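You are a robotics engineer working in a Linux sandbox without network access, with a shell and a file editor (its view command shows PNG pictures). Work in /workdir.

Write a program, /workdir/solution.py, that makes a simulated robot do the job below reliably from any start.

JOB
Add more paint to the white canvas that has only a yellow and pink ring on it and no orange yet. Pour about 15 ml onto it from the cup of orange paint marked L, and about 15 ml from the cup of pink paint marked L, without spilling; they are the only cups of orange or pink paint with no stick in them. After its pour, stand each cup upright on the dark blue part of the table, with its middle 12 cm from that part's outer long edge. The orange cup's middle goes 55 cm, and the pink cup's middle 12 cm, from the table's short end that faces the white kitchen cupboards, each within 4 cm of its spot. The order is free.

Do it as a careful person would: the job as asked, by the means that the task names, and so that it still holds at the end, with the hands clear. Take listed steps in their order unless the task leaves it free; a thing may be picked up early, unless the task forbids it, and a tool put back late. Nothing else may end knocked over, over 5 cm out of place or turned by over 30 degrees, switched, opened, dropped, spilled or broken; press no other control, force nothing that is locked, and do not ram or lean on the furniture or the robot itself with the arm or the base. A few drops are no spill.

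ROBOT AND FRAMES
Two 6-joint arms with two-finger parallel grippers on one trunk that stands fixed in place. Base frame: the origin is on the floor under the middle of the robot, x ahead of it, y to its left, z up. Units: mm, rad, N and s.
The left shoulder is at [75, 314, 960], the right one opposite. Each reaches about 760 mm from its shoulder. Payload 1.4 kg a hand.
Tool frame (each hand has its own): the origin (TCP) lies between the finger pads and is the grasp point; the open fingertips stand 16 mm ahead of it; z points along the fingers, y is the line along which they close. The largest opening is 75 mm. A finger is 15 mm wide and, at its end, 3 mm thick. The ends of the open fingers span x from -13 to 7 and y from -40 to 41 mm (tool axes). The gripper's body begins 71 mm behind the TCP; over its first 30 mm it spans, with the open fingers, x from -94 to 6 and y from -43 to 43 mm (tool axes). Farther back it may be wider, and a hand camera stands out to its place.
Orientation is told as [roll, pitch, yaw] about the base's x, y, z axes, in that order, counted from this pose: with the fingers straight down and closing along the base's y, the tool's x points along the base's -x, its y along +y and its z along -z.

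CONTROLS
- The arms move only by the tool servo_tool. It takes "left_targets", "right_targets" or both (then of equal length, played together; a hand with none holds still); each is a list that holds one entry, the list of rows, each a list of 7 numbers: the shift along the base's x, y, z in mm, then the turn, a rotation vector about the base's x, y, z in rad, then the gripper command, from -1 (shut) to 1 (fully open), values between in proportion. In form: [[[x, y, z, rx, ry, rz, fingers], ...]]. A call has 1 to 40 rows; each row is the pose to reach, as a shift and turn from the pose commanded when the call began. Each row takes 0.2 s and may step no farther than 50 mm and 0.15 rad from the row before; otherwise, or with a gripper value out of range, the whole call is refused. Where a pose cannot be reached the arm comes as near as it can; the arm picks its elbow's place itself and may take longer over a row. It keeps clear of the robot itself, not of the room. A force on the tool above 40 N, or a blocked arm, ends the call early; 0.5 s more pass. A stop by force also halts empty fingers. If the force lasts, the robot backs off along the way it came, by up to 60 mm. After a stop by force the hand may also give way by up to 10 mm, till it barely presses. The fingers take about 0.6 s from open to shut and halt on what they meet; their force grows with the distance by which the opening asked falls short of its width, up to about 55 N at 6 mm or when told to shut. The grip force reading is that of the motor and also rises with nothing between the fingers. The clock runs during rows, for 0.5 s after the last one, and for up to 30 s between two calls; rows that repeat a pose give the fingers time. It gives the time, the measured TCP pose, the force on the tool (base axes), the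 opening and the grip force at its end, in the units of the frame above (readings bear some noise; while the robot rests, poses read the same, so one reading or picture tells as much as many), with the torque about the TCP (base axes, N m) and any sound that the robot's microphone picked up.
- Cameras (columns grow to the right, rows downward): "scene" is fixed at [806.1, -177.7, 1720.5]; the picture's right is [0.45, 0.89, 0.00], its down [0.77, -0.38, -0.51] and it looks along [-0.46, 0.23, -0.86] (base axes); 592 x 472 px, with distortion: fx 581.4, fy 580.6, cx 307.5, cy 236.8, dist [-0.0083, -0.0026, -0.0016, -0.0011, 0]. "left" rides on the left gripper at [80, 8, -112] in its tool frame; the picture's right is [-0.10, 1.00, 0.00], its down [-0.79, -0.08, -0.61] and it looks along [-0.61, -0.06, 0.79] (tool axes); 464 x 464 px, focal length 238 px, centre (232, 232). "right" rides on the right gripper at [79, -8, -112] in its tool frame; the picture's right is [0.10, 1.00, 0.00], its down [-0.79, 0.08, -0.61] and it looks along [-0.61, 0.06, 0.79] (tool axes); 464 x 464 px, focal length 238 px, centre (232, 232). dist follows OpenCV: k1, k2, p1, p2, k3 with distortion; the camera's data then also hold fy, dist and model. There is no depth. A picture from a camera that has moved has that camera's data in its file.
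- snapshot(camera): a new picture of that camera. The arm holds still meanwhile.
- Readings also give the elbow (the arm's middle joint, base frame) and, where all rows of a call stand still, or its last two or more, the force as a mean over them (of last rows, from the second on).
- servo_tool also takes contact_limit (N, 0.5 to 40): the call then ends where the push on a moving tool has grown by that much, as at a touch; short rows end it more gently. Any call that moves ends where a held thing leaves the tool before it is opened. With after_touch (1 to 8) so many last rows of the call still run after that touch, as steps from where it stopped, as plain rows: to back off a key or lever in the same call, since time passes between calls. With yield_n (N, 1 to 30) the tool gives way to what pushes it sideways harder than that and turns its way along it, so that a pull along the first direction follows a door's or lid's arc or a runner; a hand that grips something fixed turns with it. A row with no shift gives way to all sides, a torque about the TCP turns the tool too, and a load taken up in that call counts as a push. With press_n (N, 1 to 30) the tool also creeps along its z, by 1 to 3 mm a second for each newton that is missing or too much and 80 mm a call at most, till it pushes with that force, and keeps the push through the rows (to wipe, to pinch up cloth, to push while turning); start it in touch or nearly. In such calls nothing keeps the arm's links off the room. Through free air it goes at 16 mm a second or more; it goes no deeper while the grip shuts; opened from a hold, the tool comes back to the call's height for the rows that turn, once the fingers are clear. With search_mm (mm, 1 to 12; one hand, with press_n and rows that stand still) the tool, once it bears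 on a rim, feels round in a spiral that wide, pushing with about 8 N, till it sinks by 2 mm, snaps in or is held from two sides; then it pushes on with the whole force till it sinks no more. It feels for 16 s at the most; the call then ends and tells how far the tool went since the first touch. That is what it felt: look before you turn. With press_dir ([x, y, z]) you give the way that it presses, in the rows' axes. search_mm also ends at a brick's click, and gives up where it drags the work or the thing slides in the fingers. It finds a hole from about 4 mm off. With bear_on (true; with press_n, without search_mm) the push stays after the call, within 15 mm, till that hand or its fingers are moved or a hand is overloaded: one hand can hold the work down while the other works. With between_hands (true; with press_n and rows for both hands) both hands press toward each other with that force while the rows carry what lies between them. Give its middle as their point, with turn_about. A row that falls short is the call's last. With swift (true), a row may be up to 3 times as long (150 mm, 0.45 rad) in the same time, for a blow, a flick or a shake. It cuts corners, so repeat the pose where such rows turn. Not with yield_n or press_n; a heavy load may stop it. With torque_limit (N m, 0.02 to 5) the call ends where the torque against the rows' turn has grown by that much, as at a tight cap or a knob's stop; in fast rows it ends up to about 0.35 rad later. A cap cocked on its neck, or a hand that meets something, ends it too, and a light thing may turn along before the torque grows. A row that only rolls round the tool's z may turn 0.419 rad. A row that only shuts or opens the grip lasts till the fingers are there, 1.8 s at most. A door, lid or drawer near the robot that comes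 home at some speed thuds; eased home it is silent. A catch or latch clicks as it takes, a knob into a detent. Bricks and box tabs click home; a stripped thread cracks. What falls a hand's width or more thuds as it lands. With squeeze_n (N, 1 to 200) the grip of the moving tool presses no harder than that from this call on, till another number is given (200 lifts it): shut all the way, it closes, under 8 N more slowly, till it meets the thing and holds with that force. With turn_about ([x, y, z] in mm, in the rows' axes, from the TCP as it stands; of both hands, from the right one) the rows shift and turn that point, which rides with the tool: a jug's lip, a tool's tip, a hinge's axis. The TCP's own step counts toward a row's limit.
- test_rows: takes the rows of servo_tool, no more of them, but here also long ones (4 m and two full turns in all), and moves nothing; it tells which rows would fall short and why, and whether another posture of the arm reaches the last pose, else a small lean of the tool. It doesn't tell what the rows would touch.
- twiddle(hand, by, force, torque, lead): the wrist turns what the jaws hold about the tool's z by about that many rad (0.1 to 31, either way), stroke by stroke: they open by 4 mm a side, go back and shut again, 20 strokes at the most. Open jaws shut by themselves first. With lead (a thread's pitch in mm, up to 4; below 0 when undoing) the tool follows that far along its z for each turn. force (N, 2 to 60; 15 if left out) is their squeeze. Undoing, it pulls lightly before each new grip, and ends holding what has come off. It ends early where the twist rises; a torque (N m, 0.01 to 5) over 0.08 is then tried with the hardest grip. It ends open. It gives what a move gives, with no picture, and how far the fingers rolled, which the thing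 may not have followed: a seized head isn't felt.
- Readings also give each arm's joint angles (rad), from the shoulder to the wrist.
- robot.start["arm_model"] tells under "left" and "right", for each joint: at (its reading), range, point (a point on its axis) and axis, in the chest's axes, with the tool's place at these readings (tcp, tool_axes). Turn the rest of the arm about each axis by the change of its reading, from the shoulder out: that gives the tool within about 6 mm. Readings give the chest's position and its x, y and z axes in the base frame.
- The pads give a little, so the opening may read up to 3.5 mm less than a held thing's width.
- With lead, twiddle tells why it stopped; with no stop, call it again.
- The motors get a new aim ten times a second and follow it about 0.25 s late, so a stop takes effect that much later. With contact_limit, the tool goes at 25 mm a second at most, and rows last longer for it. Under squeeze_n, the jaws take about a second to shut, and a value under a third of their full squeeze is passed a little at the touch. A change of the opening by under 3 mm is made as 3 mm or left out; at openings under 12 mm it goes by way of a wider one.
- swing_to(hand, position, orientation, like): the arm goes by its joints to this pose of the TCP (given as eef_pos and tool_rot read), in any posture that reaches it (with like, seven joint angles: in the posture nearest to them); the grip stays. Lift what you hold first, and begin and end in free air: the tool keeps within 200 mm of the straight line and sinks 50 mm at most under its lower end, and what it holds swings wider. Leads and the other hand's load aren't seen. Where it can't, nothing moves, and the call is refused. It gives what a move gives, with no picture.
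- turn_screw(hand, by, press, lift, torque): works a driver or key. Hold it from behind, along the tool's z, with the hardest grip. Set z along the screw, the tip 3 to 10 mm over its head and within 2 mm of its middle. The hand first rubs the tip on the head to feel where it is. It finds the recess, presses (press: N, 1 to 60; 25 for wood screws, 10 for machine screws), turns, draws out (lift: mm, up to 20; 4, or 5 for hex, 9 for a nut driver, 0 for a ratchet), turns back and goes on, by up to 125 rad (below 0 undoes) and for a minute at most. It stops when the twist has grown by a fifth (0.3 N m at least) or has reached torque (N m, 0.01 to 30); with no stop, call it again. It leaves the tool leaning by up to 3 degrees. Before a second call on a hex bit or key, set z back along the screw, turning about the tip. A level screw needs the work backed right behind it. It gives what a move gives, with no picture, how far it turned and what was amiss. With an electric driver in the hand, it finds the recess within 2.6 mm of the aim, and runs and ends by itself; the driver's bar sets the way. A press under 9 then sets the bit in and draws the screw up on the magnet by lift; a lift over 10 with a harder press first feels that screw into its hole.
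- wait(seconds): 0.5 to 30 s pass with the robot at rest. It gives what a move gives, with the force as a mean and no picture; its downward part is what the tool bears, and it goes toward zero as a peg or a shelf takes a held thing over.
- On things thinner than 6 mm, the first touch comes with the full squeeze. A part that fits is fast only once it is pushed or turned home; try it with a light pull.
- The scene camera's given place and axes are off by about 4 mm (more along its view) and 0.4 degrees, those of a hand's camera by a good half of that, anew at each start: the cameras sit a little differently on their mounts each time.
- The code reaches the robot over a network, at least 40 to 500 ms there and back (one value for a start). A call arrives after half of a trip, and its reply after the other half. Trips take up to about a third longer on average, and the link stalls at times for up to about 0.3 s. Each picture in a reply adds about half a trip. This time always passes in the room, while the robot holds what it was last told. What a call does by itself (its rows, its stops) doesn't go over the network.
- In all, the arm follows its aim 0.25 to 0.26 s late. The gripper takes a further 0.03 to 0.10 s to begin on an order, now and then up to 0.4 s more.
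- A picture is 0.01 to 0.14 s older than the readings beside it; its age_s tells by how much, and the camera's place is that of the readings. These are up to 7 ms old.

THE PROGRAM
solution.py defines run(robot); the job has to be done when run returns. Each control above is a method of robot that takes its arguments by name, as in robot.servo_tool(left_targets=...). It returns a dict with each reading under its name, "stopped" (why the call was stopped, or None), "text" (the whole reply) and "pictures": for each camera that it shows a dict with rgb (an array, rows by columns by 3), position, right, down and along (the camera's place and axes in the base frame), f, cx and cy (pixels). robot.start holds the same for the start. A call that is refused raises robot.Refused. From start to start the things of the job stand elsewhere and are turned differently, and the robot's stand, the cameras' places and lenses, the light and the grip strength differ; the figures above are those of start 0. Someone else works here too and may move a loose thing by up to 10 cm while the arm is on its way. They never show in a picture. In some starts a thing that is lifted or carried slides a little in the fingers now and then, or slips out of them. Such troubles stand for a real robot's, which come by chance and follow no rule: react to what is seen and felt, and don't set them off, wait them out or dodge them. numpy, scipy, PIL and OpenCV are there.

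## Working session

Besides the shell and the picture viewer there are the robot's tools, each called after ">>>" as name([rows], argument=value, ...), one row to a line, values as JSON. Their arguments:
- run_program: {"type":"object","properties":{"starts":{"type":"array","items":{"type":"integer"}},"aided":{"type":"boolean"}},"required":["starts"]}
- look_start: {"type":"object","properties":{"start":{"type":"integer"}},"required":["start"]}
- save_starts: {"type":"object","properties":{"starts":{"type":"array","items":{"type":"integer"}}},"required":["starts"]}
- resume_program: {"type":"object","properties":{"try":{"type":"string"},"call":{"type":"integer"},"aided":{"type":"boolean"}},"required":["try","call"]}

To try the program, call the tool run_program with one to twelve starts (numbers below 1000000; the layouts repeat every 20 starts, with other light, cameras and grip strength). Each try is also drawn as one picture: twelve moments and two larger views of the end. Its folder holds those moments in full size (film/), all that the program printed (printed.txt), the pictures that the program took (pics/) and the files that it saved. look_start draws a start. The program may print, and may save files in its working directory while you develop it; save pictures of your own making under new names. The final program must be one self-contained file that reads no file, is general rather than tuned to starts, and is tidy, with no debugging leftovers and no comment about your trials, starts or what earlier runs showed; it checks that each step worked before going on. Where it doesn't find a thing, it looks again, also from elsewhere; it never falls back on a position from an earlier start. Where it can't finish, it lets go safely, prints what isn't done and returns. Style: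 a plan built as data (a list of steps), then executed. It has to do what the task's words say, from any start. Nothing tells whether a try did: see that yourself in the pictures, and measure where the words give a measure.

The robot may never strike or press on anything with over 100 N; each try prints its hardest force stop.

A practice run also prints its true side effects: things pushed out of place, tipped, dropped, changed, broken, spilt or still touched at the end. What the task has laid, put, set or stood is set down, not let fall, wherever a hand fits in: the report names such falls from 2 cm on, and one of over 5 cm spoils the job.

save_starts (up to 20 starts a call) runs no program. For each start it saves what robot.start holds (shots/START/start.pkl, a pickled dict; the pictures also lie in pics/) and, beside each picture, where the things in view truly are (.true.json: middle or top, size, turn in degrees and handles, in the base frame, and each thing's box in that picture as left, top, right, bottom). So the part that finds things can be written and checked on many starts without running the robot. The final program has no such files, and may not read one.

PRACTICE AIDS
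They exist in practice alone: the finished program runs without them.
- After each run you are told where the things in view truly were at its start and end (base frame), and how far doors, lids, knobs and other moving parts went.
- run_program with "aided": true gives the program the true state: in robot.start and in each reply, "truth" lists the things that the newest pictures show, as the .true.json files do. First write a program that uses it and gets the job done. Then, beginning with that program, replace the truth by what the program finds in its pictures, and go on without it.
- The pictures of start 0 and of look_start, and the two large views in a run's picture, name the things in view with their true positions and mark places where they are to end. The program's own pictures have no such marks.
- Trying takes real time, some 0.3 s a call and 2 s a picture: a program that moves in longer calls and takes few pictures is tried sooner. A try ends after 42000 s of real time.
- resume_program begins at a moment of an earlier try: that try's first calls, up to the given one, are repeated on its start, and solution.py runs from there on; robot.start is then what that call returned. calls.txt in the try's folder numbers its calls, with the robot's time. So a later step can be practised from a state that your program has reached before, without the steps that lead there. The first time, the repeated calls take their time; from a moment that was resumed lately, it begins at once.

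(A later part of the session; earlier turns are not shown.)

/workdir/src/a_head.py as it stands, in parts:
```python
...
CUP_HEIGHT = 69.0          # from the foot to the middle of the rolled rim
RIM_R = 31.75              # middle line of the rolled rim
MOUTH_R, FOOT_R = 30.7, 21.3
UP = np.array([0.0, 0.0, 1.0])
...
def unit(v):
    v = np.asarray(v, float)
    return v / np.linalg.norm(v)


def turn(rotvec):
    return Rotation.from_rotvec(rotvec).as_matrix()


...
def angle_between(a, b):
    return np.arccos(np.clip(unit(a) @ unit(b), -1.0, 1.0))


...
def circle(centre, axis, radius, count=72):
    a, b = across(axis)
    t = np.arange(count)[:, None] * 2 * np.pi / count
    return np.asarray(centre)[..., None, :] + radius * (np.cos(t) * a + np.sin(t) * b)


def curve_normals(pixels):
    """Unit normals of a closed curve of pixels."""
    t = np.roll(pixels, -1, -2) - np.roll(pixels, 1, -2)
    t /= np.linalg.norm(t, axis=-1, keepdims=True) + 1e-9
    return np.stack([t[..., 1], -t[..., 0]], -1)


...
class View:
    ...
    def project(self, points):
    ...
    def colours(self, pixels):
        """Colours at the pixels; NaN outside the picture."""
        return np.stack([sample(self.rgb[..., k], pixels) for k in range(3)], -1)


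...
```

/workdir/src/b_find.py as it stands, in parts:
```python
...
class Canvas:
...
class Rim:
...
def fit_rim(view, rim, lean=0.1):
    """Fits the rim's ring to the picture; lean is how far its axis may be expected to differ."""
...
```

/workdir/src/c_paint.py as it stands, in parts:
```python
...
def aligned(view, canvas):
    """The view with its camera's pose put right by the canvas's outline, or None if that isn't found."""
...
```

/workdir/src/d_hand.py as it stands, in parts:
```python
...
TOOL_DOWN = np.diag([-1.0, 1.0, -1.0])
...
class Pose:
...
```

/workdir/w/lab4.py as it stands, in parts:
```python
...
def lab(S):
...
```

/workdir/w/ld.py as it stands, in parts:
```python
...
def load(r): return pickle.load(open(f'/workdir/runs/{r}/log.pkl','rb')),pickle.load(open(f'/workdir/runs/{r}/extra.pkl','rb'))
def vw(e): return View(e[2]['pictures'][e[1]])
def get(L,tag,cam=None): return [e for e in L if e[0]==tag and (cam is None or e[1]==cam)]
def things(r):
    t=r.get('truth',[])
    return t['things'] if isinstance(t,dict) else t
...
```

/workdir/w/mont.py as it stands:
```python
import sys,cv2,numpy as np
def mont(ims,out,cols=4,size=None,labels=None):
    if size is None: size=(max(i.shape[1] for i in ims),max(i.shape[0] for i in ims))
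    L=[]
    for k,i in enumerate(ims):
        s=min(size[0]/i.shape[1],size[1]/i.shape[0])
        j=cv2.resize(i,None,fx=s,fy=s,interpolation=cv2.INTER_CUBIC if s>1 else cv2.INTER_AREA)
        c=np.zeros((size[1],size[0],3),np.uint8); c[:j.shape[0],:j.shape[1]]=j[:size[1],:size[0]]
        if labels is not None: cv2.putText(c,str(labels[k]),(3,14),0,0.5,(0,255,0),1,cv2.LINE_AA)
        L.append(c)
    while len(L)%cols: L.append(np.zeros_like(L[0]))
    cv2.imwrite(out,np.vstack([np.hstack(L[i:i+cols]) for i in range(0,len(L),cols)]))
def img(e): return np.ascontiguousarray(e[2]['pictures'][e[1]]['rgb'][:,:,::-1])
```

View /workdir/w/d.png

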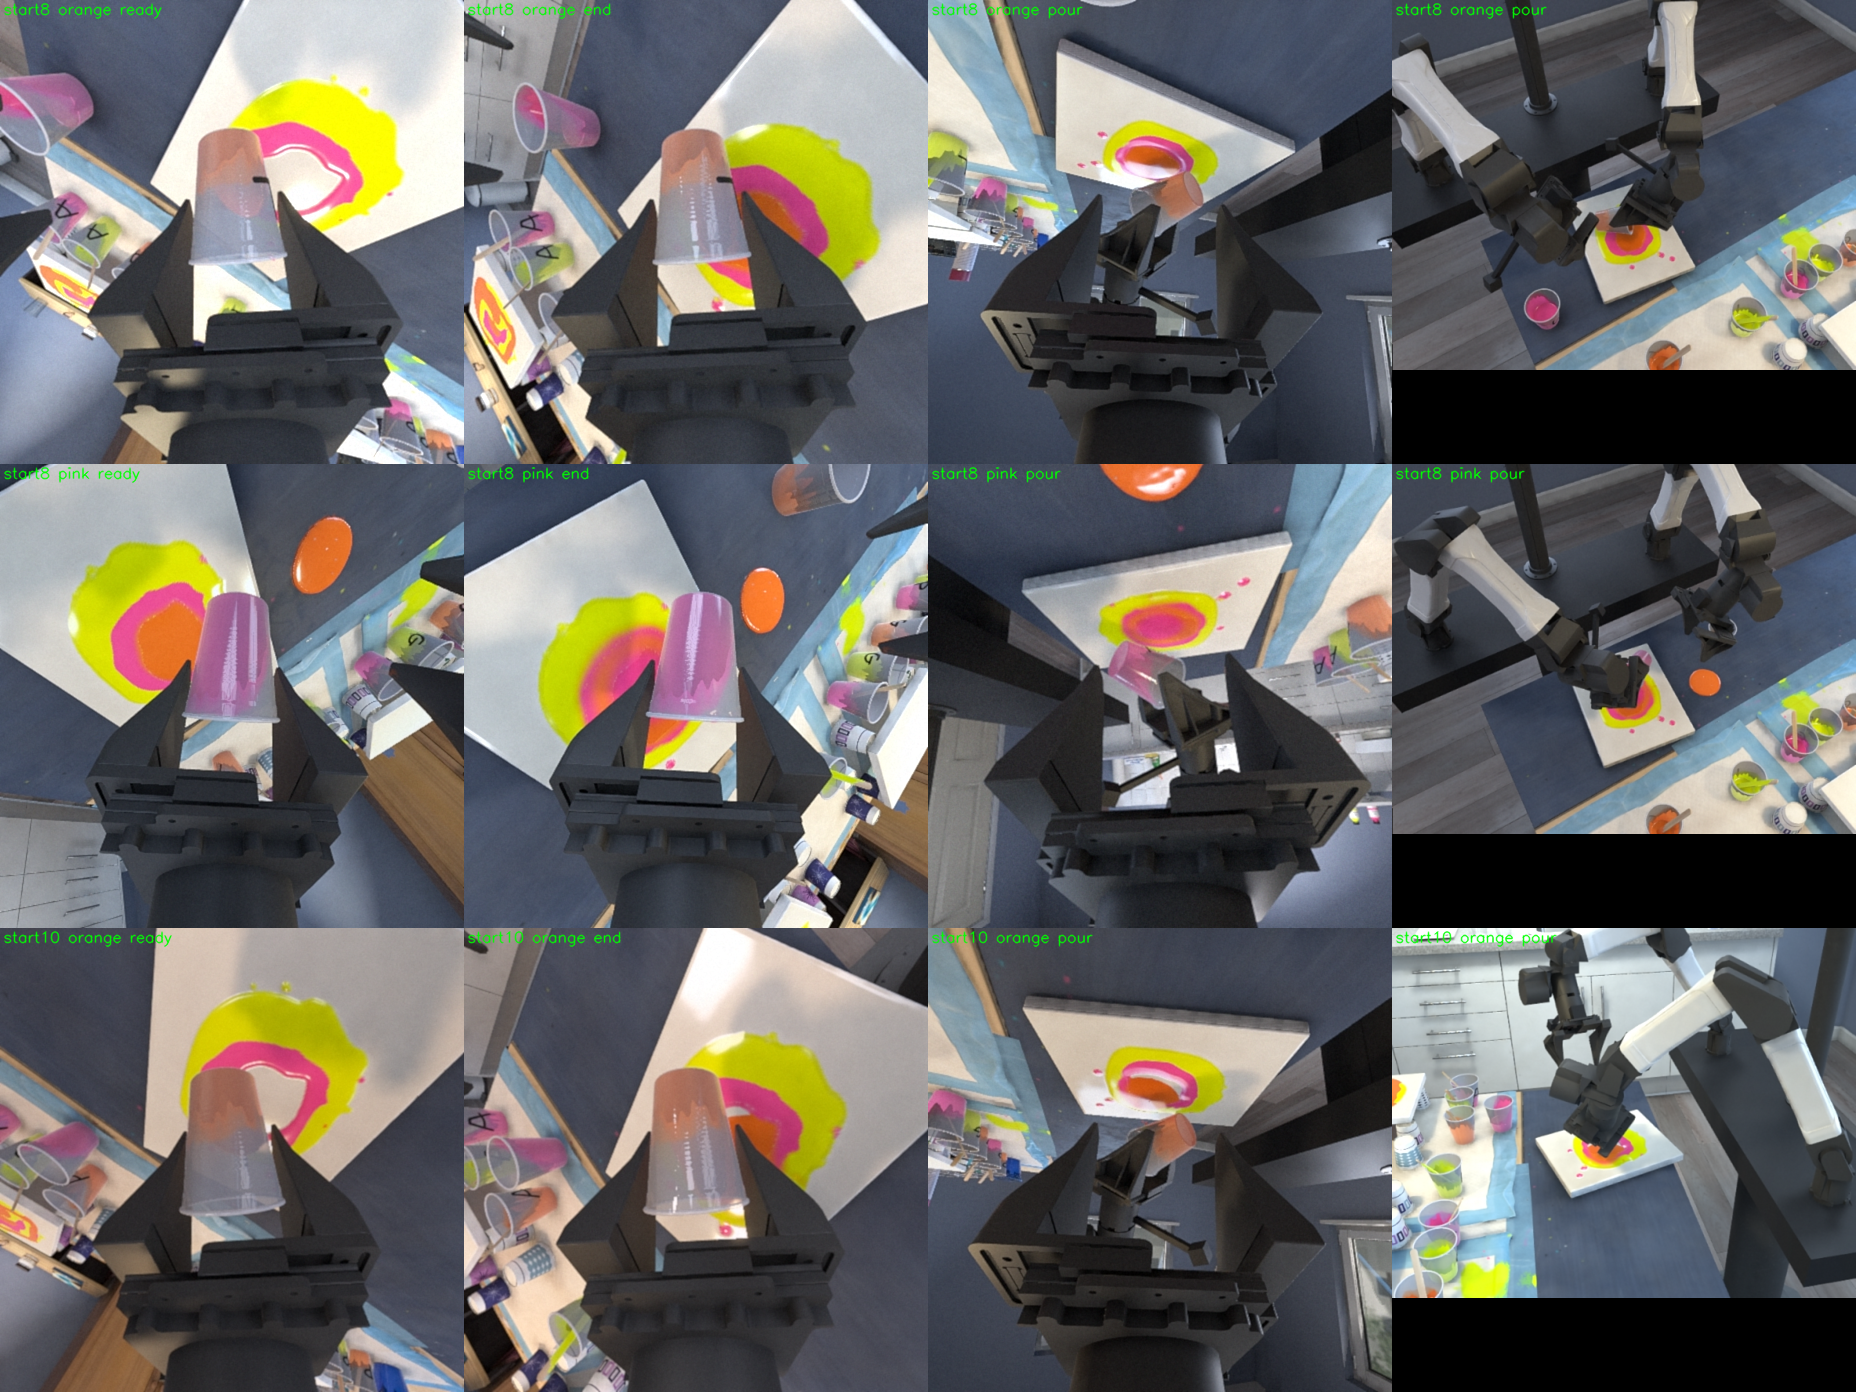

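```bash
cd /workdir/w; cat > t21.py <<'E'
from ld import *
def posef(rd,side): return Pose(np.array(rd[side+'_eef_pos']),Rotation.from_euler('xyz',rd[side+'_tool_rot']).as_matrix()@TOOL_DOWN)
def near(r,p):
    c=[t for t in things(r) if t['name']=='paint cup' and 'centre' in t]
    return min(c,key=lambda t:np.linalg.norm(np.array(t['centre'])-p))
ims=[];lab=[]
for r in ['009_start1','009_start2','009_start3','011_start8','011_start9','011_start10']:
    L,(X,M)=load(r); C=Canvas(*X['C'])
    for col,hs in (('orange','left'),('pink','right')):
        for tag in ('ready','end'):
            if not get(L,col+' '+tag,hs): continue
            e=get(L,col+' '+tag,hs)[0]; W=vw(e); P=posef(e[3],hs); hold=X[col+' hold']
            rim0=Rim(P.position+P.rotation@hold[0],P.rotation@hold[1]); t=near(e[2],rim0.centre)
            rim=fit_rim(W,rim0,0.1); A=aligned(W,C)
            tl=lambda a:np.degrees(angle_between(a,UP))
            s=f"{r[4:]} {col} {tag} true {t['tilt']} read {tl(rim0.axis):.1f} rim {tl(rim.axis):.1f} sup {rim.support:.2f}"
            if A is not None:
                T=A.axes.T@W.axes; s+=f" al {tl(T@rim0.axis):.1f} both {tl(T@rim.axis):.1f}"
            print(s,P.rotation.T@(rim.centre-rim0.centre))
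            if tag=='end':
                im=cv2.resize(img(e),None,fx=2.5,fy=2.5,interpolation=cv2.INTER_CUBIC)
                for rr,cl in ((rim0,(0,0,255)),(rim,(0,255,0))):
                    for u in np.concatenate([W.project(circle(rr.centre,rr.axis,RIM_R,36)),W.project(circle(rr.centre-69*rr.axis,rr.axis,FOOT_R,24))]): cv2.circle(im,tuple(((u+.5)*2.5).astype(int)),1,cl,-1)
                ims.append(im[280:780,400:760]); lab.append(r[4:]+col)
mont(ims,'d.png',6,(300,420),lab)
print(t)
E
python t21.py
```

```text
start1 orange ready true 47 read 48.5 rim 47.9 sup 0.28 [  9.6   0.9 -10.2]
start1 orange end true 90 read 92.4 rim 93.9 sup 0.35 [ 11.2   3.  -11.9]
start1 pink ready true 46 read 48.5 rim 48.5 sup 0.00 [0. 0. 0.]
start1 pink end true 90 read 92.3 rim 92.3 sup 0.00 [0. 0. 0.]
start2 orange ready true 45 read 48.0 rim 51.1 sup 0.23 [-2.4  0.3  2.1]
start2 orange end true 89 read 92.0 rim 93.3 sup 0.21 [-3.4  0.6  1.9]
start2 pink ready true 46 read 48.4 rim 47.9 sup 0.23 [ 6.9  1.9 -6.7]
start2 pink end true 76 read 79.4 rim 76.6 sup 0.26 [-11.6  17.2  10.4]
start3 orange ready true 46 read 50.2 rim 48.9 sup 0.49 [-6.2  1.1  3.7]
start3 orange end true 85 read 90.4 rim 89.0 sup 0.35 [  7.9   6.4 -10.7]
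start3 pink ready true 51 read 48.7 rim 49.1 sup 0.00 [-120.6   40.9  128.3]
start3 pink end true 90 read 88.8 rim 88.8 sup 0.00 [0. 0. 0.]
start8 orange ready true 48 read 50.0 rim 46.0 sup 0.49 [-6.1 -2.6  5.2]
start8 orange end true 77 read 79.1 rim 76.3 sup 0.57 [ 35.1  -0.9 -35.3]
start8 pink ready true 48 read 48.6 rim 50.1 sup 0.23 [-5.3 -4.   6.2]
start8 pink end true 75 read 77.1 rim 77.2 sup 0.33 [ 19.2  -2.1 -17.5]
start9 orange ready true 49 read 48.2 rim 49.7 sup 0.63 al 48.5 both 50.0 [-24.8   1.   20.5]
start9 orange end true 77 read 77.1 rim 77.3 sup 0.61 al 77.3 both 77.6 [-17.8  -0.8  13.9]
start9 pink ready true 50 read 50.1 rim 45.3 sup 0.53 al 51.4 both 46.6 [ 39.8  -3.  -42.7]
start9 pink end true 78 read 77.9 rim 75.0 sup 0.53 al 78.9 both 76.0 [ 32.3  -6.3 -34.2]
start10 orange ready true 49 read 50.1 rim 50.1 sup 0.00 [0. 0. 0.]
start10 orange end true 77 read 77.0 rim 75.2 sup 0.00 al 77.8 both 76.0 [ 2.1 -0.6 -3.6]
{'name': 'paint cup', 'centre': [408.0, 26.0, 890.0], 'size': [62.0, 61.0, 70.0], 'yaw': 144.0, 'tilt': 77, 'foot_top_z': [841.0, 939.0]}
```

View /workdir/w/d.png

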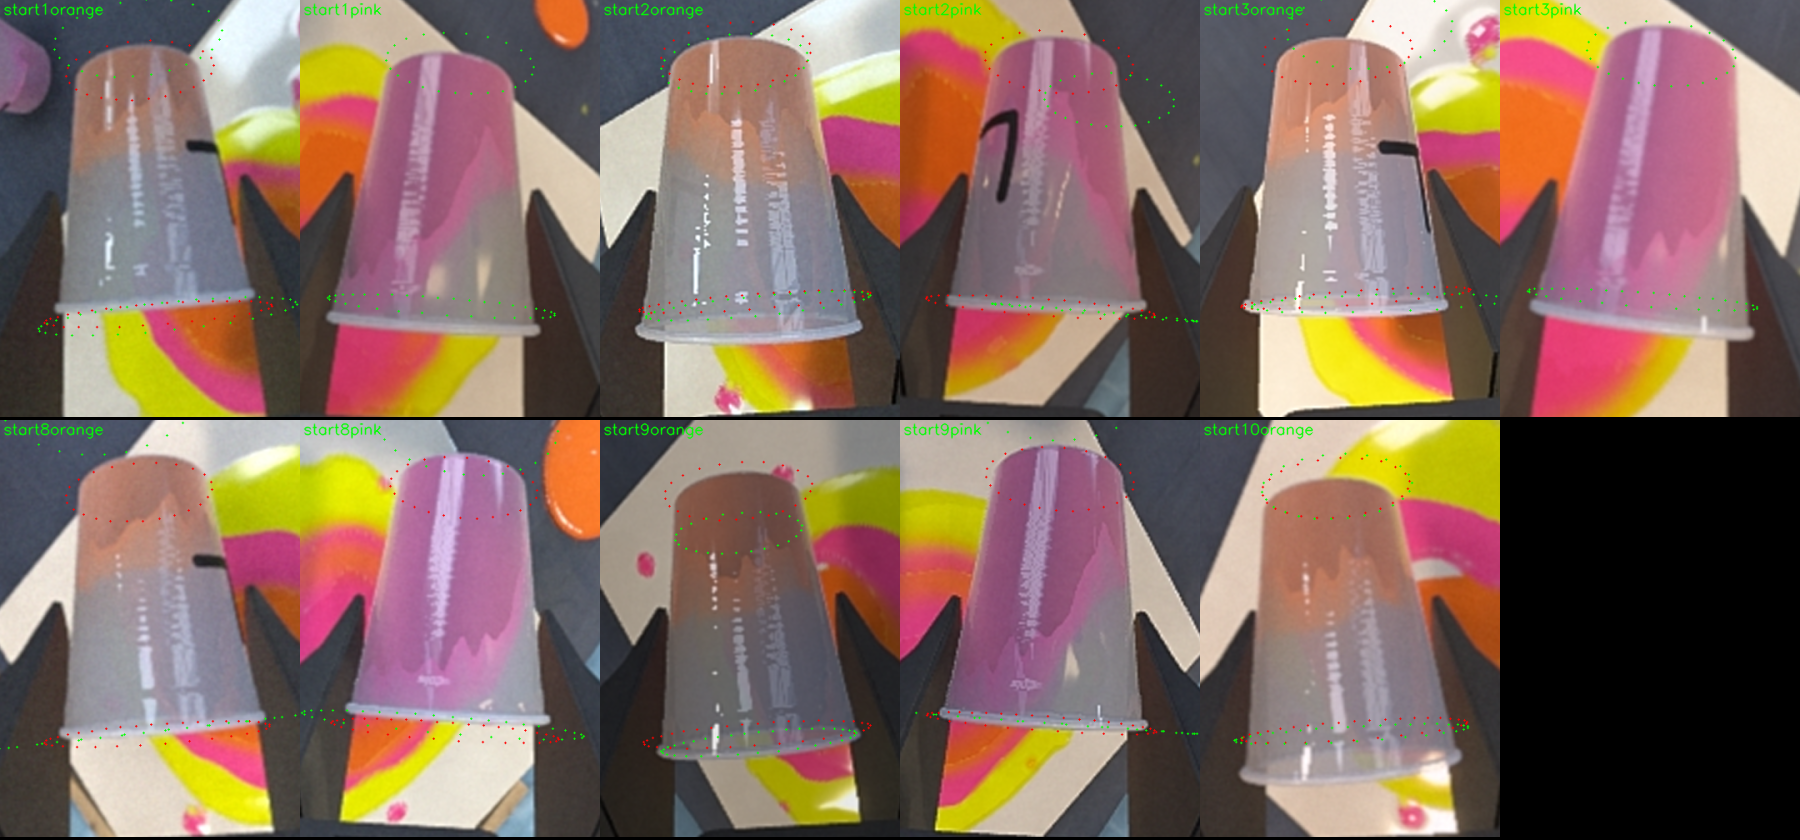

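```bash
cd /workdir/w; cat > t22.py <<'E'
from ld import *
def posef(rd,side): return Pose(np.array(rd[side+'_eef_pos']),Rotation.from_euler('xyz',rd[side+'_tool_rot']).as_matrix()@TOOL_DOWN)
def near(r,p):
    c=[t for t in things(r) if t['name']=='paint cup' and 'centre' in t]
    return min(c,key=lambda t:np.linalg.norm(np.array(t['centre'])-p))
for r in ['009_start1','009_start2','009_start3','011_start8','011_start9','011_start10']:
    L,(X,M)=load(r); C=Canvas(*X['C'])
    for col,hs in (('orange','left'),('pink','right')):
        if col+' hold' not in X: continue
        s=f'{r[4:]} {col} '
        for tag in ('look','low','at','lift'):
            e=get(L,col+' '+tag,hs)[-1]; W=vw(e); P=posef(e[3],hs); hold=X[col+' hold']
            c=X[col+' rim'][0]-35*X[col+' rim'][1] if tag!='lift' else P.position+P.rotation@(hold[0]-35*hold[1])
            t=near(e[2],c); s+=f"| {tag} {np.linalg.norm(c-W.position):.0f}/{np.linalg.norm(t['centre']-W.position):.0f} "
        print(s,t['size'],hold[0],hold[1]*100)
E
python t22.py; python - <<'E'
import json,glob
for f in sorted(glob.glob('/workdir/shots/*/pics/*scene*.true.json'))[:8]:
    d=json.load(open(f)); d=d['things'] if isinstance(d,dict) else d
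    print([t['size'] for t in d if t['name']=='paint cup'][:4],[t['size'] for t in d if 'canvas' in t['name']][:2])
E
```

```text
start1 orange | look 217/216 | low 174/180 | at 144/150 | lift 144/150  [62.0, 61.0, 70.0] [-21.1   0.  -10.6] [-76.8   0.  -64. ]
start1 pink | look 215/215 | low 174/173 | at 144/143 | lift 143/142  [62.0, 61.0, 70.0] [-19.9   0.  -10.1] [-76.8   0.  -64.1]
start2 orange | look 210/209 | low 175/166 | at 143/135 | lift 142/136  [62.0, 61.0, 70.0] [-16.6   0.  -10.2] [-76.8   0.  -64. ]
start2 pink | look 216/211 | low 174/171 | at 143/140 | lift 143/140  [62.0, 61.0, 70.0] [-18.3   0.  -10.3] [-76.5   0.  -64.4]
start3 orange | look 220/215 | low 174/172 | at 143/143 | lift 143/144  [62.0, 61.0, 70.0] [-16.4   0.   -9.1] [-76.9   0.  -63.9]
start3 pink | look 205/211 | low 173/169 | at 142/139 | lift 143/139  [62.0, 61.0, 70.0] [-17.   0. -10.] [-76.9   0.  -64. ]
start8 orange | look 200/201 | low 174/178 | at 145/149 | lift 145/149  [62.0, 61.0, 70.0] [-20.9   0.   -9.6] [-76.7   0.  -64.2]
start8 pink | look 211/206 | low 174/174 | at 144/144 | lift 144/142  [62.0, 61.0, 70.0] [-19.    0.  -11.2] [-76.4   0.  -64.5]
start9 orange | look 213/208 | low 175/171 | at 144/140 | lift 144/141  [62.0, 61.0, 70.0] [-21.5   0.  -10.4] [-77.2   0.  -63.6]
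start9 pink | look 211/207 | low 173/169 | at 143/139 | lift 143/139  [62.0, 61.0, 70.0] [-18.4   0.  -10.2] [-76.5   0.  -64.4]
start10 orange | look 201/201 | low 175/167 | at 145/137 | lift 145/138  [62.0, 61.0, 70.0] [-20.2   0.   -9.8] [-76.9   0.  -64. ]
[[62.0, 61.0, 70.0], [62.0, 61.0, 70.0], [62.0, 61.0, 70.0], [62.0, 61.0, 70.0]] [[203.0, 254.0, 17.0]]
[[62.0, 61.0, 70.0], [62.0, 61.0, 70.0], [62.0, 61.0, 70.0], [62.0, 61.0, 70.0]] [[203.0, 254.0, 17.0]]
[[62.0, 61.0, 70.0], [62.0, 61.0, 70.0], [62.0, 61.0, 70.0], [62.0, 61.0, 70.0]] [[203.0, 254.0, 17.0]]
[[62.0, 61.0, 70.0], [62.0, 61.0, 70.0], [62.0, 61.0, 70.0], [62.0, 61.0, 70.0]] [[203.0, 254.0, 17.0]]
[[62.0, 61.0, 70.0], [62.0, 61.0, 70.0], [62.0, 61.0, 70.0], [62.0, 61.0, 70.0]] [[203.0, 254.0, 17.0]]
[[62.0, 61.0, 70.0], [62.0, 61.0, 70.0], [62.0, 61.0, 70.0], [62.0, 61.0, 70.0]] [[203.0, 254.0, 17.0]]
[[62.0, 61.0, 70.0], [62.0, 61.0, 70.0], [62.0, 61.0, 70.0], [62.0, 61.0, 70.0]] [[203.0, 254.0, 17.0]]
[[62.0, 61.0, 70.0], [62.0, 61.0, 70.0], [62.0, 61.0, 70.0], [62.0, 61.0, 70.0]] [[203.0, 254.0, 17.0]]
```

```bash
cd /workdir/w; cat > t23.py <<'E'
from ld import *
def posef(rd,side): return Pose(np.array(rd[side+'_eef_pos']),Rotation.from_euler('xyz',rd[side+'_tool_rot']).as_matrix()@TOOL_DOWN)
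ims=[];lab=[]
for r in ['011_start8','011_start9']:
    L,(X,M)=load(r); C=Canvas(*X['C'])
    for col,hs in (('orange','left'),('pink','right')):
        for tag in ('look','low','at','shut','lift'):
            e=get(L,col+' '+tag,hs)[-1]; W=vw(e); P=posef(e[3],hs); hold=X[col+' hold']
            rr=Rim(*X[col+' rim']) if tag!='lift' else Rim(P.position+P.rotation@hold[0],P.rotation@hold[1])
            im=cv2.resize(img(e),None,fx=2.5,fy=2.5,interpolation=cv2.INTER_CUBIC)
            for u in np.concatenate([W.project(circle(rr.centre,rr.axis,RIM_R,36)),W.project(circle(rr.centre-69*rr.axis,rr.axis,FOOT_R,24))]): cv2.circle(im,tuple(((u+.5)*2.5).astype(int)),1,(0,255,0),-1)
            u=W.project(rr.centre-30*rr.axis)*2.5
            ims.append(cv2.getRectSubPix(im,(360,420),(float(u[0]),float(u[1])))); lab.append(r[4:]+col+tag)
mont(ims,'d.png',5,(360,420),lab)
E
python t23.py
```

```text
(no output)
```

View /workdir/w/d.png

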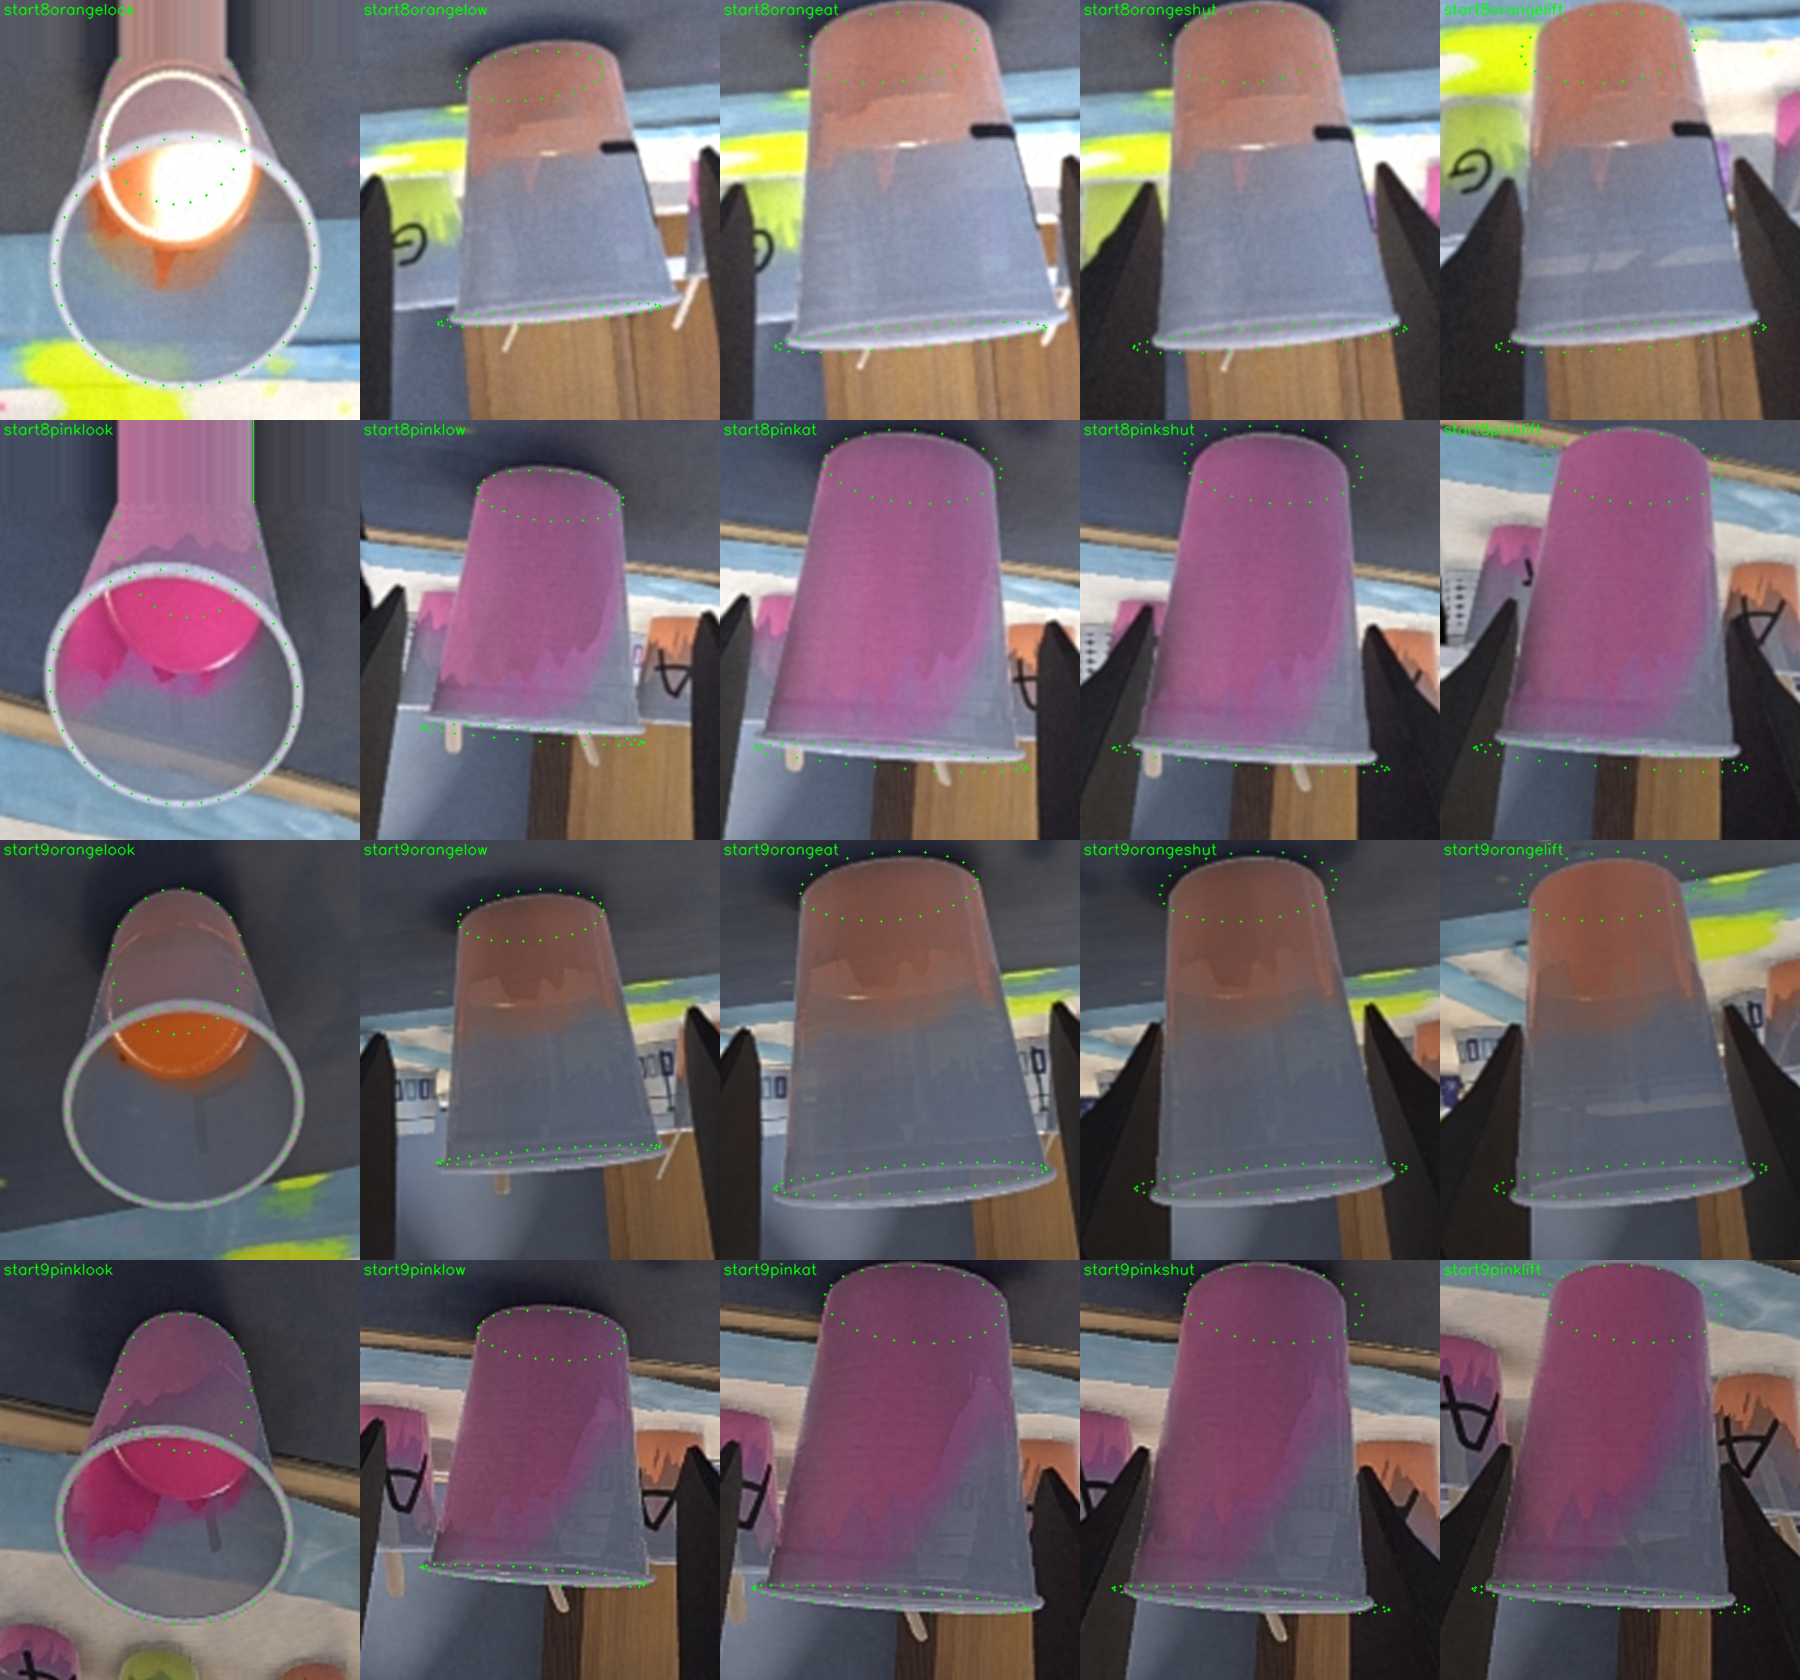

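```bash
cd /workdir/w; cat > t24.py <<'E'
from ld import *
def posef(rd,side): return Pose(np.array(rd[side+'_eef_pos']),Rotation.from_euler('xyz',rd[side+'_tool_rot']).as_matrix()@TOOL_DOWN)
def near(r,p):
    c=[t for t in things(r) if t['name']=='paint cup' and 'centre' in t]
    return min(c,key=lambda t:np.linalg.norm(np.array(t['centre'])-p))
ims=[];lab=[]
for r,col,hs in [('011_start10','orange','left'),('010_start6','orange','left')]:
    L,(X,M)=load(r)
    last=None
    for tag,m in M:
        if col in tag and m[hs+'_width']!=last: last=m[hs+'_width']; print(tag[7:],m['time'],last,end=' | ')
    print()
    for tag in ('at','shut','lift','ready','end','down'):
            e=get(L,col+' '+tag,hs)[-1]; W=vw(e); P=posef(e[3],hs); hold=X[col+' hold']
            rr=Rim(P.position+P.rotation@hold[0],P.rotation@hold[1]); t=near(e[2],rr.centre)
            print(tag,P.rotation.T@(t['centre']-(rr.centre-34*rr.axis)),t.get('tilt'),round(np.degrees(angle_between(rr.axis,UP)),1))
            im=cv2.resize(img(e),None,fx=2,fy=2,interpolation=cv2.INTER_CUBIC)
            for u in np.concatenate([W.project(circle(rr.centre,rr.axis,RIM_R,36)),W.project(circle(rr.centre-69*rr.axis,rr.axis,FOOT_R,24))]): cv2.circle(im,tuple(((u+.5)*2).astype(int)),1,(0,255,0),-1)
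            ims.append(im[240:640,320:620]); lab.append(r[4:]+col+tag)
mont(ims,'d.png',6,(300,400),lab)
E
python t24.py
```

```text
side 14.0 75.1 | at 24.3 51.0 | end 114.0 48.6 | puddle 197.0 48.3 | down 201.5 75.1 | 
at [10.6 -0.5 -2.7] 0 4.5
shut [10.3 -1.5 -2.9] 0 4.0
lift [10.3 -1.8 -1.6] 1 2.5
ready [-9.7 10.6 -5.8] 49 50.1
end [-11.3   4.4 -11. ] 77 77.0
down [ 4.9 -1.5 -7.9] 5 0.3
look 14.4 74.9 | at 25.8 51.5 | shut 28.5 50.2 | down 102.6 74.9 | 
at [-2.8 -4.8 -3.3] 0 3.5
shut [-3.3 -2.2 -4.6] 2 3.6
lift [-3.  -3.4 -4. ] 3 4.6
ready [-3.1 -5.3 -3.2] 52 49.3
end [-2.8 -4.8 -3.6] 74 71.7
down [-5.  -4.5 -7.1] 8 0.5
```

View /workdir/w/d.png

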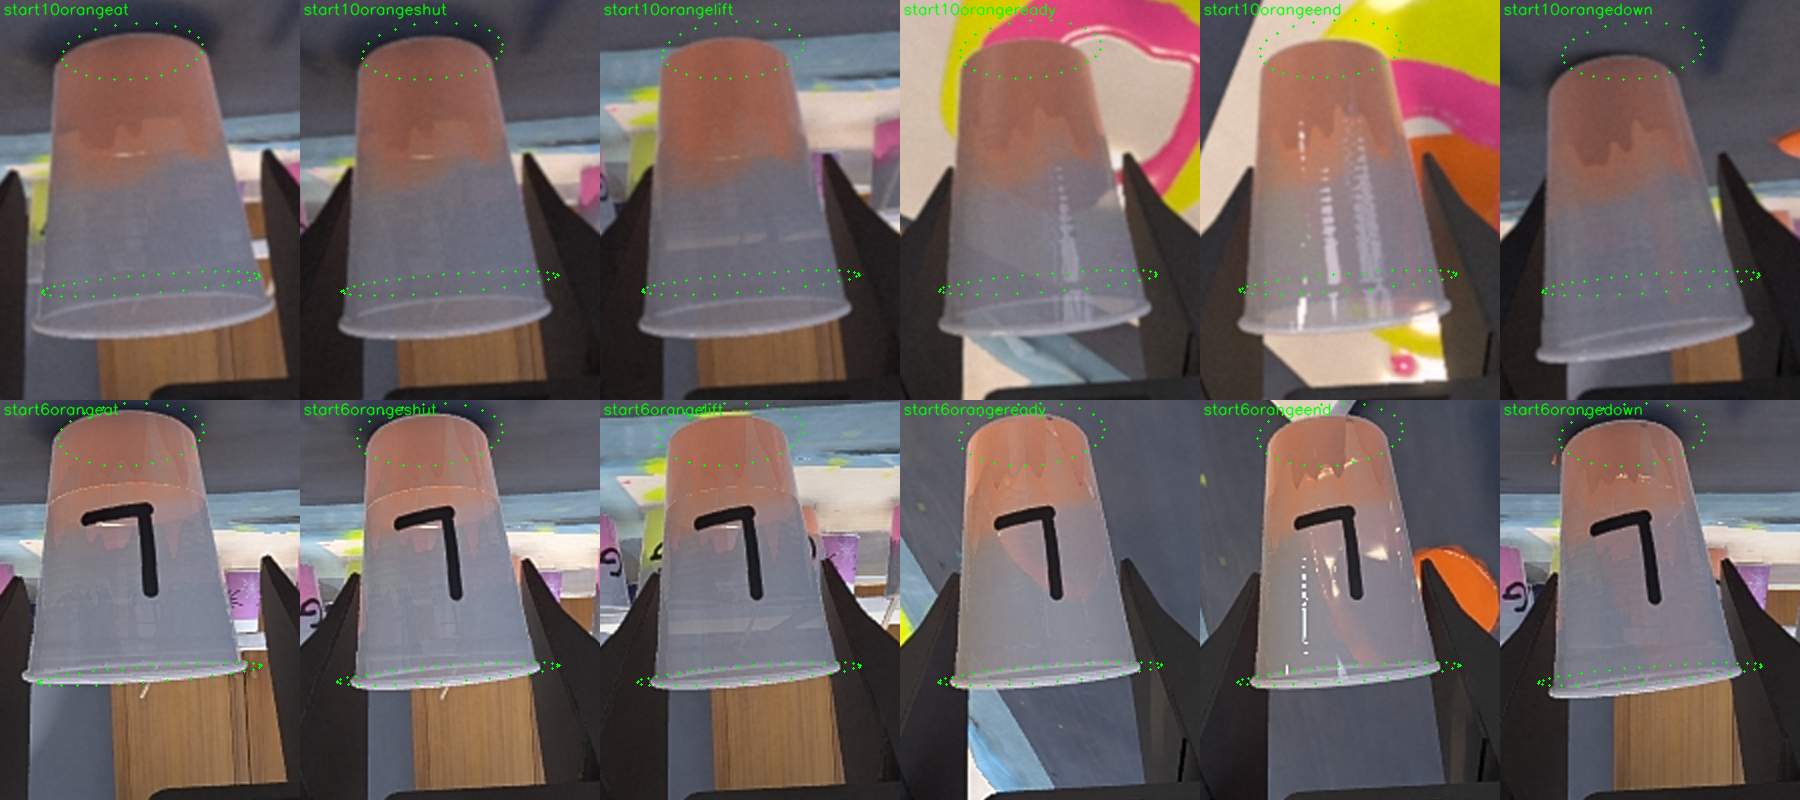

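```bash
cd /workdir/w; cat > t25.py <<'E'
from ld import *
def posef(rd,side): return Pose(np.array(rd[side+'_eef_pos']),Rotation.from_euler('xyz',rd[side+'_tool_rot']).as_matrix()@TOOL_DOWN)
def cup_outline(view, rim):
    """Points on the cup's outline as the camera sees it, in order, and the pixels' normals there."""
    ends = np.concatenate([circle(rim.centre + rim.axis, rim.axis, RIM_R), circle(rim.centre - CUP_HEIGHT * rim.axis, rim.axis, FOOT_R)])
    corners = ends[cv2.convexHull(view.project(ends).astype(np.float32), returnPoints=False)[:, 0]]
    corners = np.concatenate([corners, corners[:1]])
    way = np.r_[0, np.cumsum(np.linalg.norm(np.diff(view.project(corners), axis=0), axis=1))]
    points = np.stack([np.interp(np.arange(90) * way[-1] / 90, way, corners[:, k]) for k in range(3)], -1)
    return points, curve_normals(view.project(points))

def fit_outline(view, rim, width=1.0):
    """Fits the outline of a cup seen from its side; width is the share of its width that a grip leaves it."""
    points, normals = cup_outline(view, rim)
    middle = rim.centre - CUP_HEIGHT / 3 * rim.axis
    side = unit(np.cross(rim.axis, middle - view.position))
    frame = np.array([side, rim.axis, np.cross(side, rim.axis)])
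    local = (points - middle) @ frame.T
    best = np.zeros(5)
    for band, spans, counts in ((2.5, [14, 14, 10, 0.08, 0], [15, 15, 3, 3, 1]), (1.5, [2, 2, 6, 0.04, 0.04], [5, 5, 5, 5, 3]),(1.0, [1, 1, 3, 0.02, 0.02], [5, 5, 5, 3, 3])):
        trials = best + np.stack(np.meshgrid(*[np.linspace(-s, s, n) for s, n in zip(spans, counts)]), -1).reshape(-1, 5)
        scaled = local * (np.array([width, 1, 1]) + trials[:, None, 4:] * [1, 0, 0])
        pixels = view.project(middle + (scaled @ turn(-trials[:, 3:4] * UP) + trials[:, None, :3]) @ frame)
        inner, outer = view.colours(pixels - band * normals), view.colours(pixels + band * normals)
        edge = np.nan_to_num(np.abs(inner - outer).sum(-1) / ((inner + outer).sum(-1) + 60))
        scores = np.tanh(edge / 0.1).mean(1)
        best = trials[scores.argmax()]
    axis = turn(best[3] * np.cross(frame[0],frame[1])) @ rim.axis
    return Rim(middle + best[:3] @ frame + CUP_HEIGHT / 3 * axis, axis, scores.max()),best,pixels[scores.argmax()]
if __name__=='__main__':
  import time
  ims=[];lab=[]
  for r in sys.argv[1:]:
    L,(X,M)=load(r)
    for col,hs in (('orange','left'),('pink','right')):
        if col+' hold' not in X: continue
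        s=r[4:]+col
        for tag in ('low','at','lift','ready','end','down'):
            e=get(L,col+' '+tag,hs)[-1]; W=vw(e); P=posef(e[3],hs); hold=X[col+' hold']
            rr=Rim(*X[col+' rim']) if tag in('low','at') else Rim(P.position+P.rotation@hold[0],P.rotation@hold[1])
            t0=time.time(); f,b,px=fit_outline(W,rr,1.0 if tag in('low','at') else 0.9); dt=time.time()-t0
            s+=f" |{tag} {b[0]:.0f},{b[1]:.0f},{b[2]:.0f} r{np.degrees(b[3]):.0f} w{b[4]*100:.0f} s{f.support*100:.0f}"
            im=cv2.resize(img(e),None,fx=2,fy=2,interpolation=cv2.INTER_CUBIC)
            for u in px: cv2.circle(im,tuple(((u+.5)*2).astype(int)),1,(0,255,0),-1)
            ims.append(im[240:640,320:620]); lab.append(r[4:]+col+tag)
        print(s)
  print(dt); mont(ims[:36],'d.png',12,(160,213),lab)
E
python t25.py 011_start8 011_start10 011_start9 010_start{4,5,6,7} 009_start{1,2,3}
```

```text
start8orange |low 4,-2,-3 r-1 w-2 s82 |at 4,-2,-2 r-1 w-2 s82 |lift 2,-2,0 r-1 w-2 s84 |ready 2,-4,3 r0 w-2 s75 |end 2,-2,2 r0 w-2 s80 |down 1,-2,0 r0 w0 s85
start8pink |low 0,-4,8 r-1 w0 s74 |at -0,-2,6 r-1 w-2 s83 |lift 0,-5,8 r-1 w0 s70 |ready -0,-4,6 r0 w0 s82 |end 0,-7,13 r0 w4 s82 |down 0,-4,7 r-1 w0 s90
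start10orange |low 0,9,-12 r0 w-2 s79 |at 0,7,-10 r-1 w-2 s79 |lift -2,8,-7 r0 w-2 s78 |ready -2,8,-6 r-1 w-2 s76 |end -2,6,-3 r0 w0 s76 |down -4,12,-7 r-3 w-2 s82
start9orange |low 1,0,3 r-1 w0 s81 |at 0,2,-2 r0 w-2 s85 |lift 0,2,0 r-1 w-4 s85 |ready 0,-3,13 r-1 w2 s78 |end 0,2,2 r-1 w-2 s87 |down 0,2,0 r-1 w-4 s90
start9pink |low 2,-1,-2 r-1 w-2 s85 |at 2,-0,0 r-1 w-2 s88 |lift -4,-2,-8 r-1 w2 s67 |ready -0,-3,6 r-1 w0 s82 |end 0,-4,6 r0 w-2 s81 |down -1,-1,0 r-1 w-2 s94
start4orange |low 4,4,-6 r0 w0 s81 |at 4,1,-4 r0 w0 s74 |lift 2,4,-3 r1 w0 s83 |ready 2,4,-4 r1 w0 s89 |end 2,4,-3 r1 w0 s85 |down 3,12,-2 r2 w6 s72
start4pink |low -2,-4,4 r0 w-2 s84 |at -2,-4,7 r-1 w0 s74 |lift -2,-3,6 r-1 w-4 s82 |ready -2,-2,8 r-2 w0 s97 |end -2,-2,10 r-2 w0 s90 |down -3,6,10 r-3 w2 s82
start5orange |low 3,4,-4 r-0 w0 s81 |at 4,4,-4 r0 w-2 s85 |lift 0,4,-4 r1 w-4 s88 |ready 1,4,-3 r1 w-2 s98 |end 1,4,-2 r2 w-2 s92 |down 1,6,-8 r1 w-4 s93
start5pink |low -4,6,-10 r0 w-2 s88 |at -4,4,-7 r0 w0 s90 |lift 3,4,-6 r0 w-4 s86 |ready 3,3,-8 r-1 w-4 s94 |end 3,0,0 r0 w-2 s85 |down 2,4,-6 r0 w-4 s92
start6orange |low -6,-2,4 r1 w-2 s83 |at -4,-0,4 r2 w-2 s87 |lift -1,0,6 r0 w-6 s85 |ready -2,0,4 r0 w-6 s95 |end -1,0,6 r0 w-4 s97 |down -2,2,4 r-2 w-4 s88
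start6pink |low -7,-1,7 r0 w2 s74 |at -6,1,4 r1 w-2 s78 |lift 1,2,7 r2 w-2 s73 |ready 2,2,8 r3 w2 s90 |end 3,3,8 r2 w2 s89 |down 2,2,7 r1 w-2 s78
start7orange |low 2,0,-2 r-0 w-2 s78 |at 3,0,-2 r0 w-2 s79 |lift -0,1,0 r1 w-2 s81 |ready -1,1,0 r1 w-2 s96 |end -1,2,2 r1 w-2 s85 |down -1,1,-2 r1 w-2 s89
start7pink |low -6,0,0 r1 w-2 s83 |at -3,0,2 r1 w0 s90 |lift 0,0,2 r0 w-2 s87 |ready 2,1,2 r0 w-2 s98 |end 2,0,2 r0 w-2 s97 |down 1,1,0 r0 w-2 s94
start1orange |low 4,-8,12 r-1 w2 s80 |at 4,-4,7 r-1 w0 s80 |lift 0,-4,8 r-1 w0 s77 |ready 0,-5,13 r0 w2 s77 |end -1,-4,10 r0 w0 s86 |down -2,5,10 r-3 w0 s82
start1pink |low 0,0,-3 r-1 w-2 s83 |at 1,-0,-2 r-1 w-2 s86 |lift -4,-1,-2 r0 w-2 s85 |ready -3,4,3 r-1 w0 s78 |end -2,4,3 r0 w0 s80 |down -3,6,3 r0 w2 s83
start2orange |low 2,7,-8 r0 w-2 s80 |at 3,6,-7 r0 w0 s87 |lift -1,6,-6 r2 w0 s83 |ready -1,5,-3 r2 w0 s80 |end -1,6,-4 r2 w0 s88 |down -2,10,-12 r2 w-2 s90
start2pink |low -2,-0,2 r-1 w-2 s85 |at -3,0,3 r-1 w0 s87 |lift 0,0,4 r-2 w-4 s86 |ready 0,-0,4 r-2 w-4 s80 |end 0,-3,10 r-2 w0 s76 |down 0,0,4 r-2 w-4 s93
start3orange |low 5,0,-2 r0 w-2 s81 |at 5,0,3 r-1 w-2 s88 |lift -2,2,4 r3 w-2 s84 |ready -2,2,6 r3 w-2 s83 |end -2,2,6 r3 w0 s88 |down -1,2,14 r5 w-2 s78
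start3pink |low 1,4,-7 r0 w0 s73 |at 2,4,-10 r0 w-2 s83 |lift -1,5,-10 r1 w-4 s76 |ready -0,4,-8 r1 w-4 s78 |end 0,4,-6 r2 w-2 s74 |down 0,12,-13 r5 w0 s82
0.11533045768737793
```

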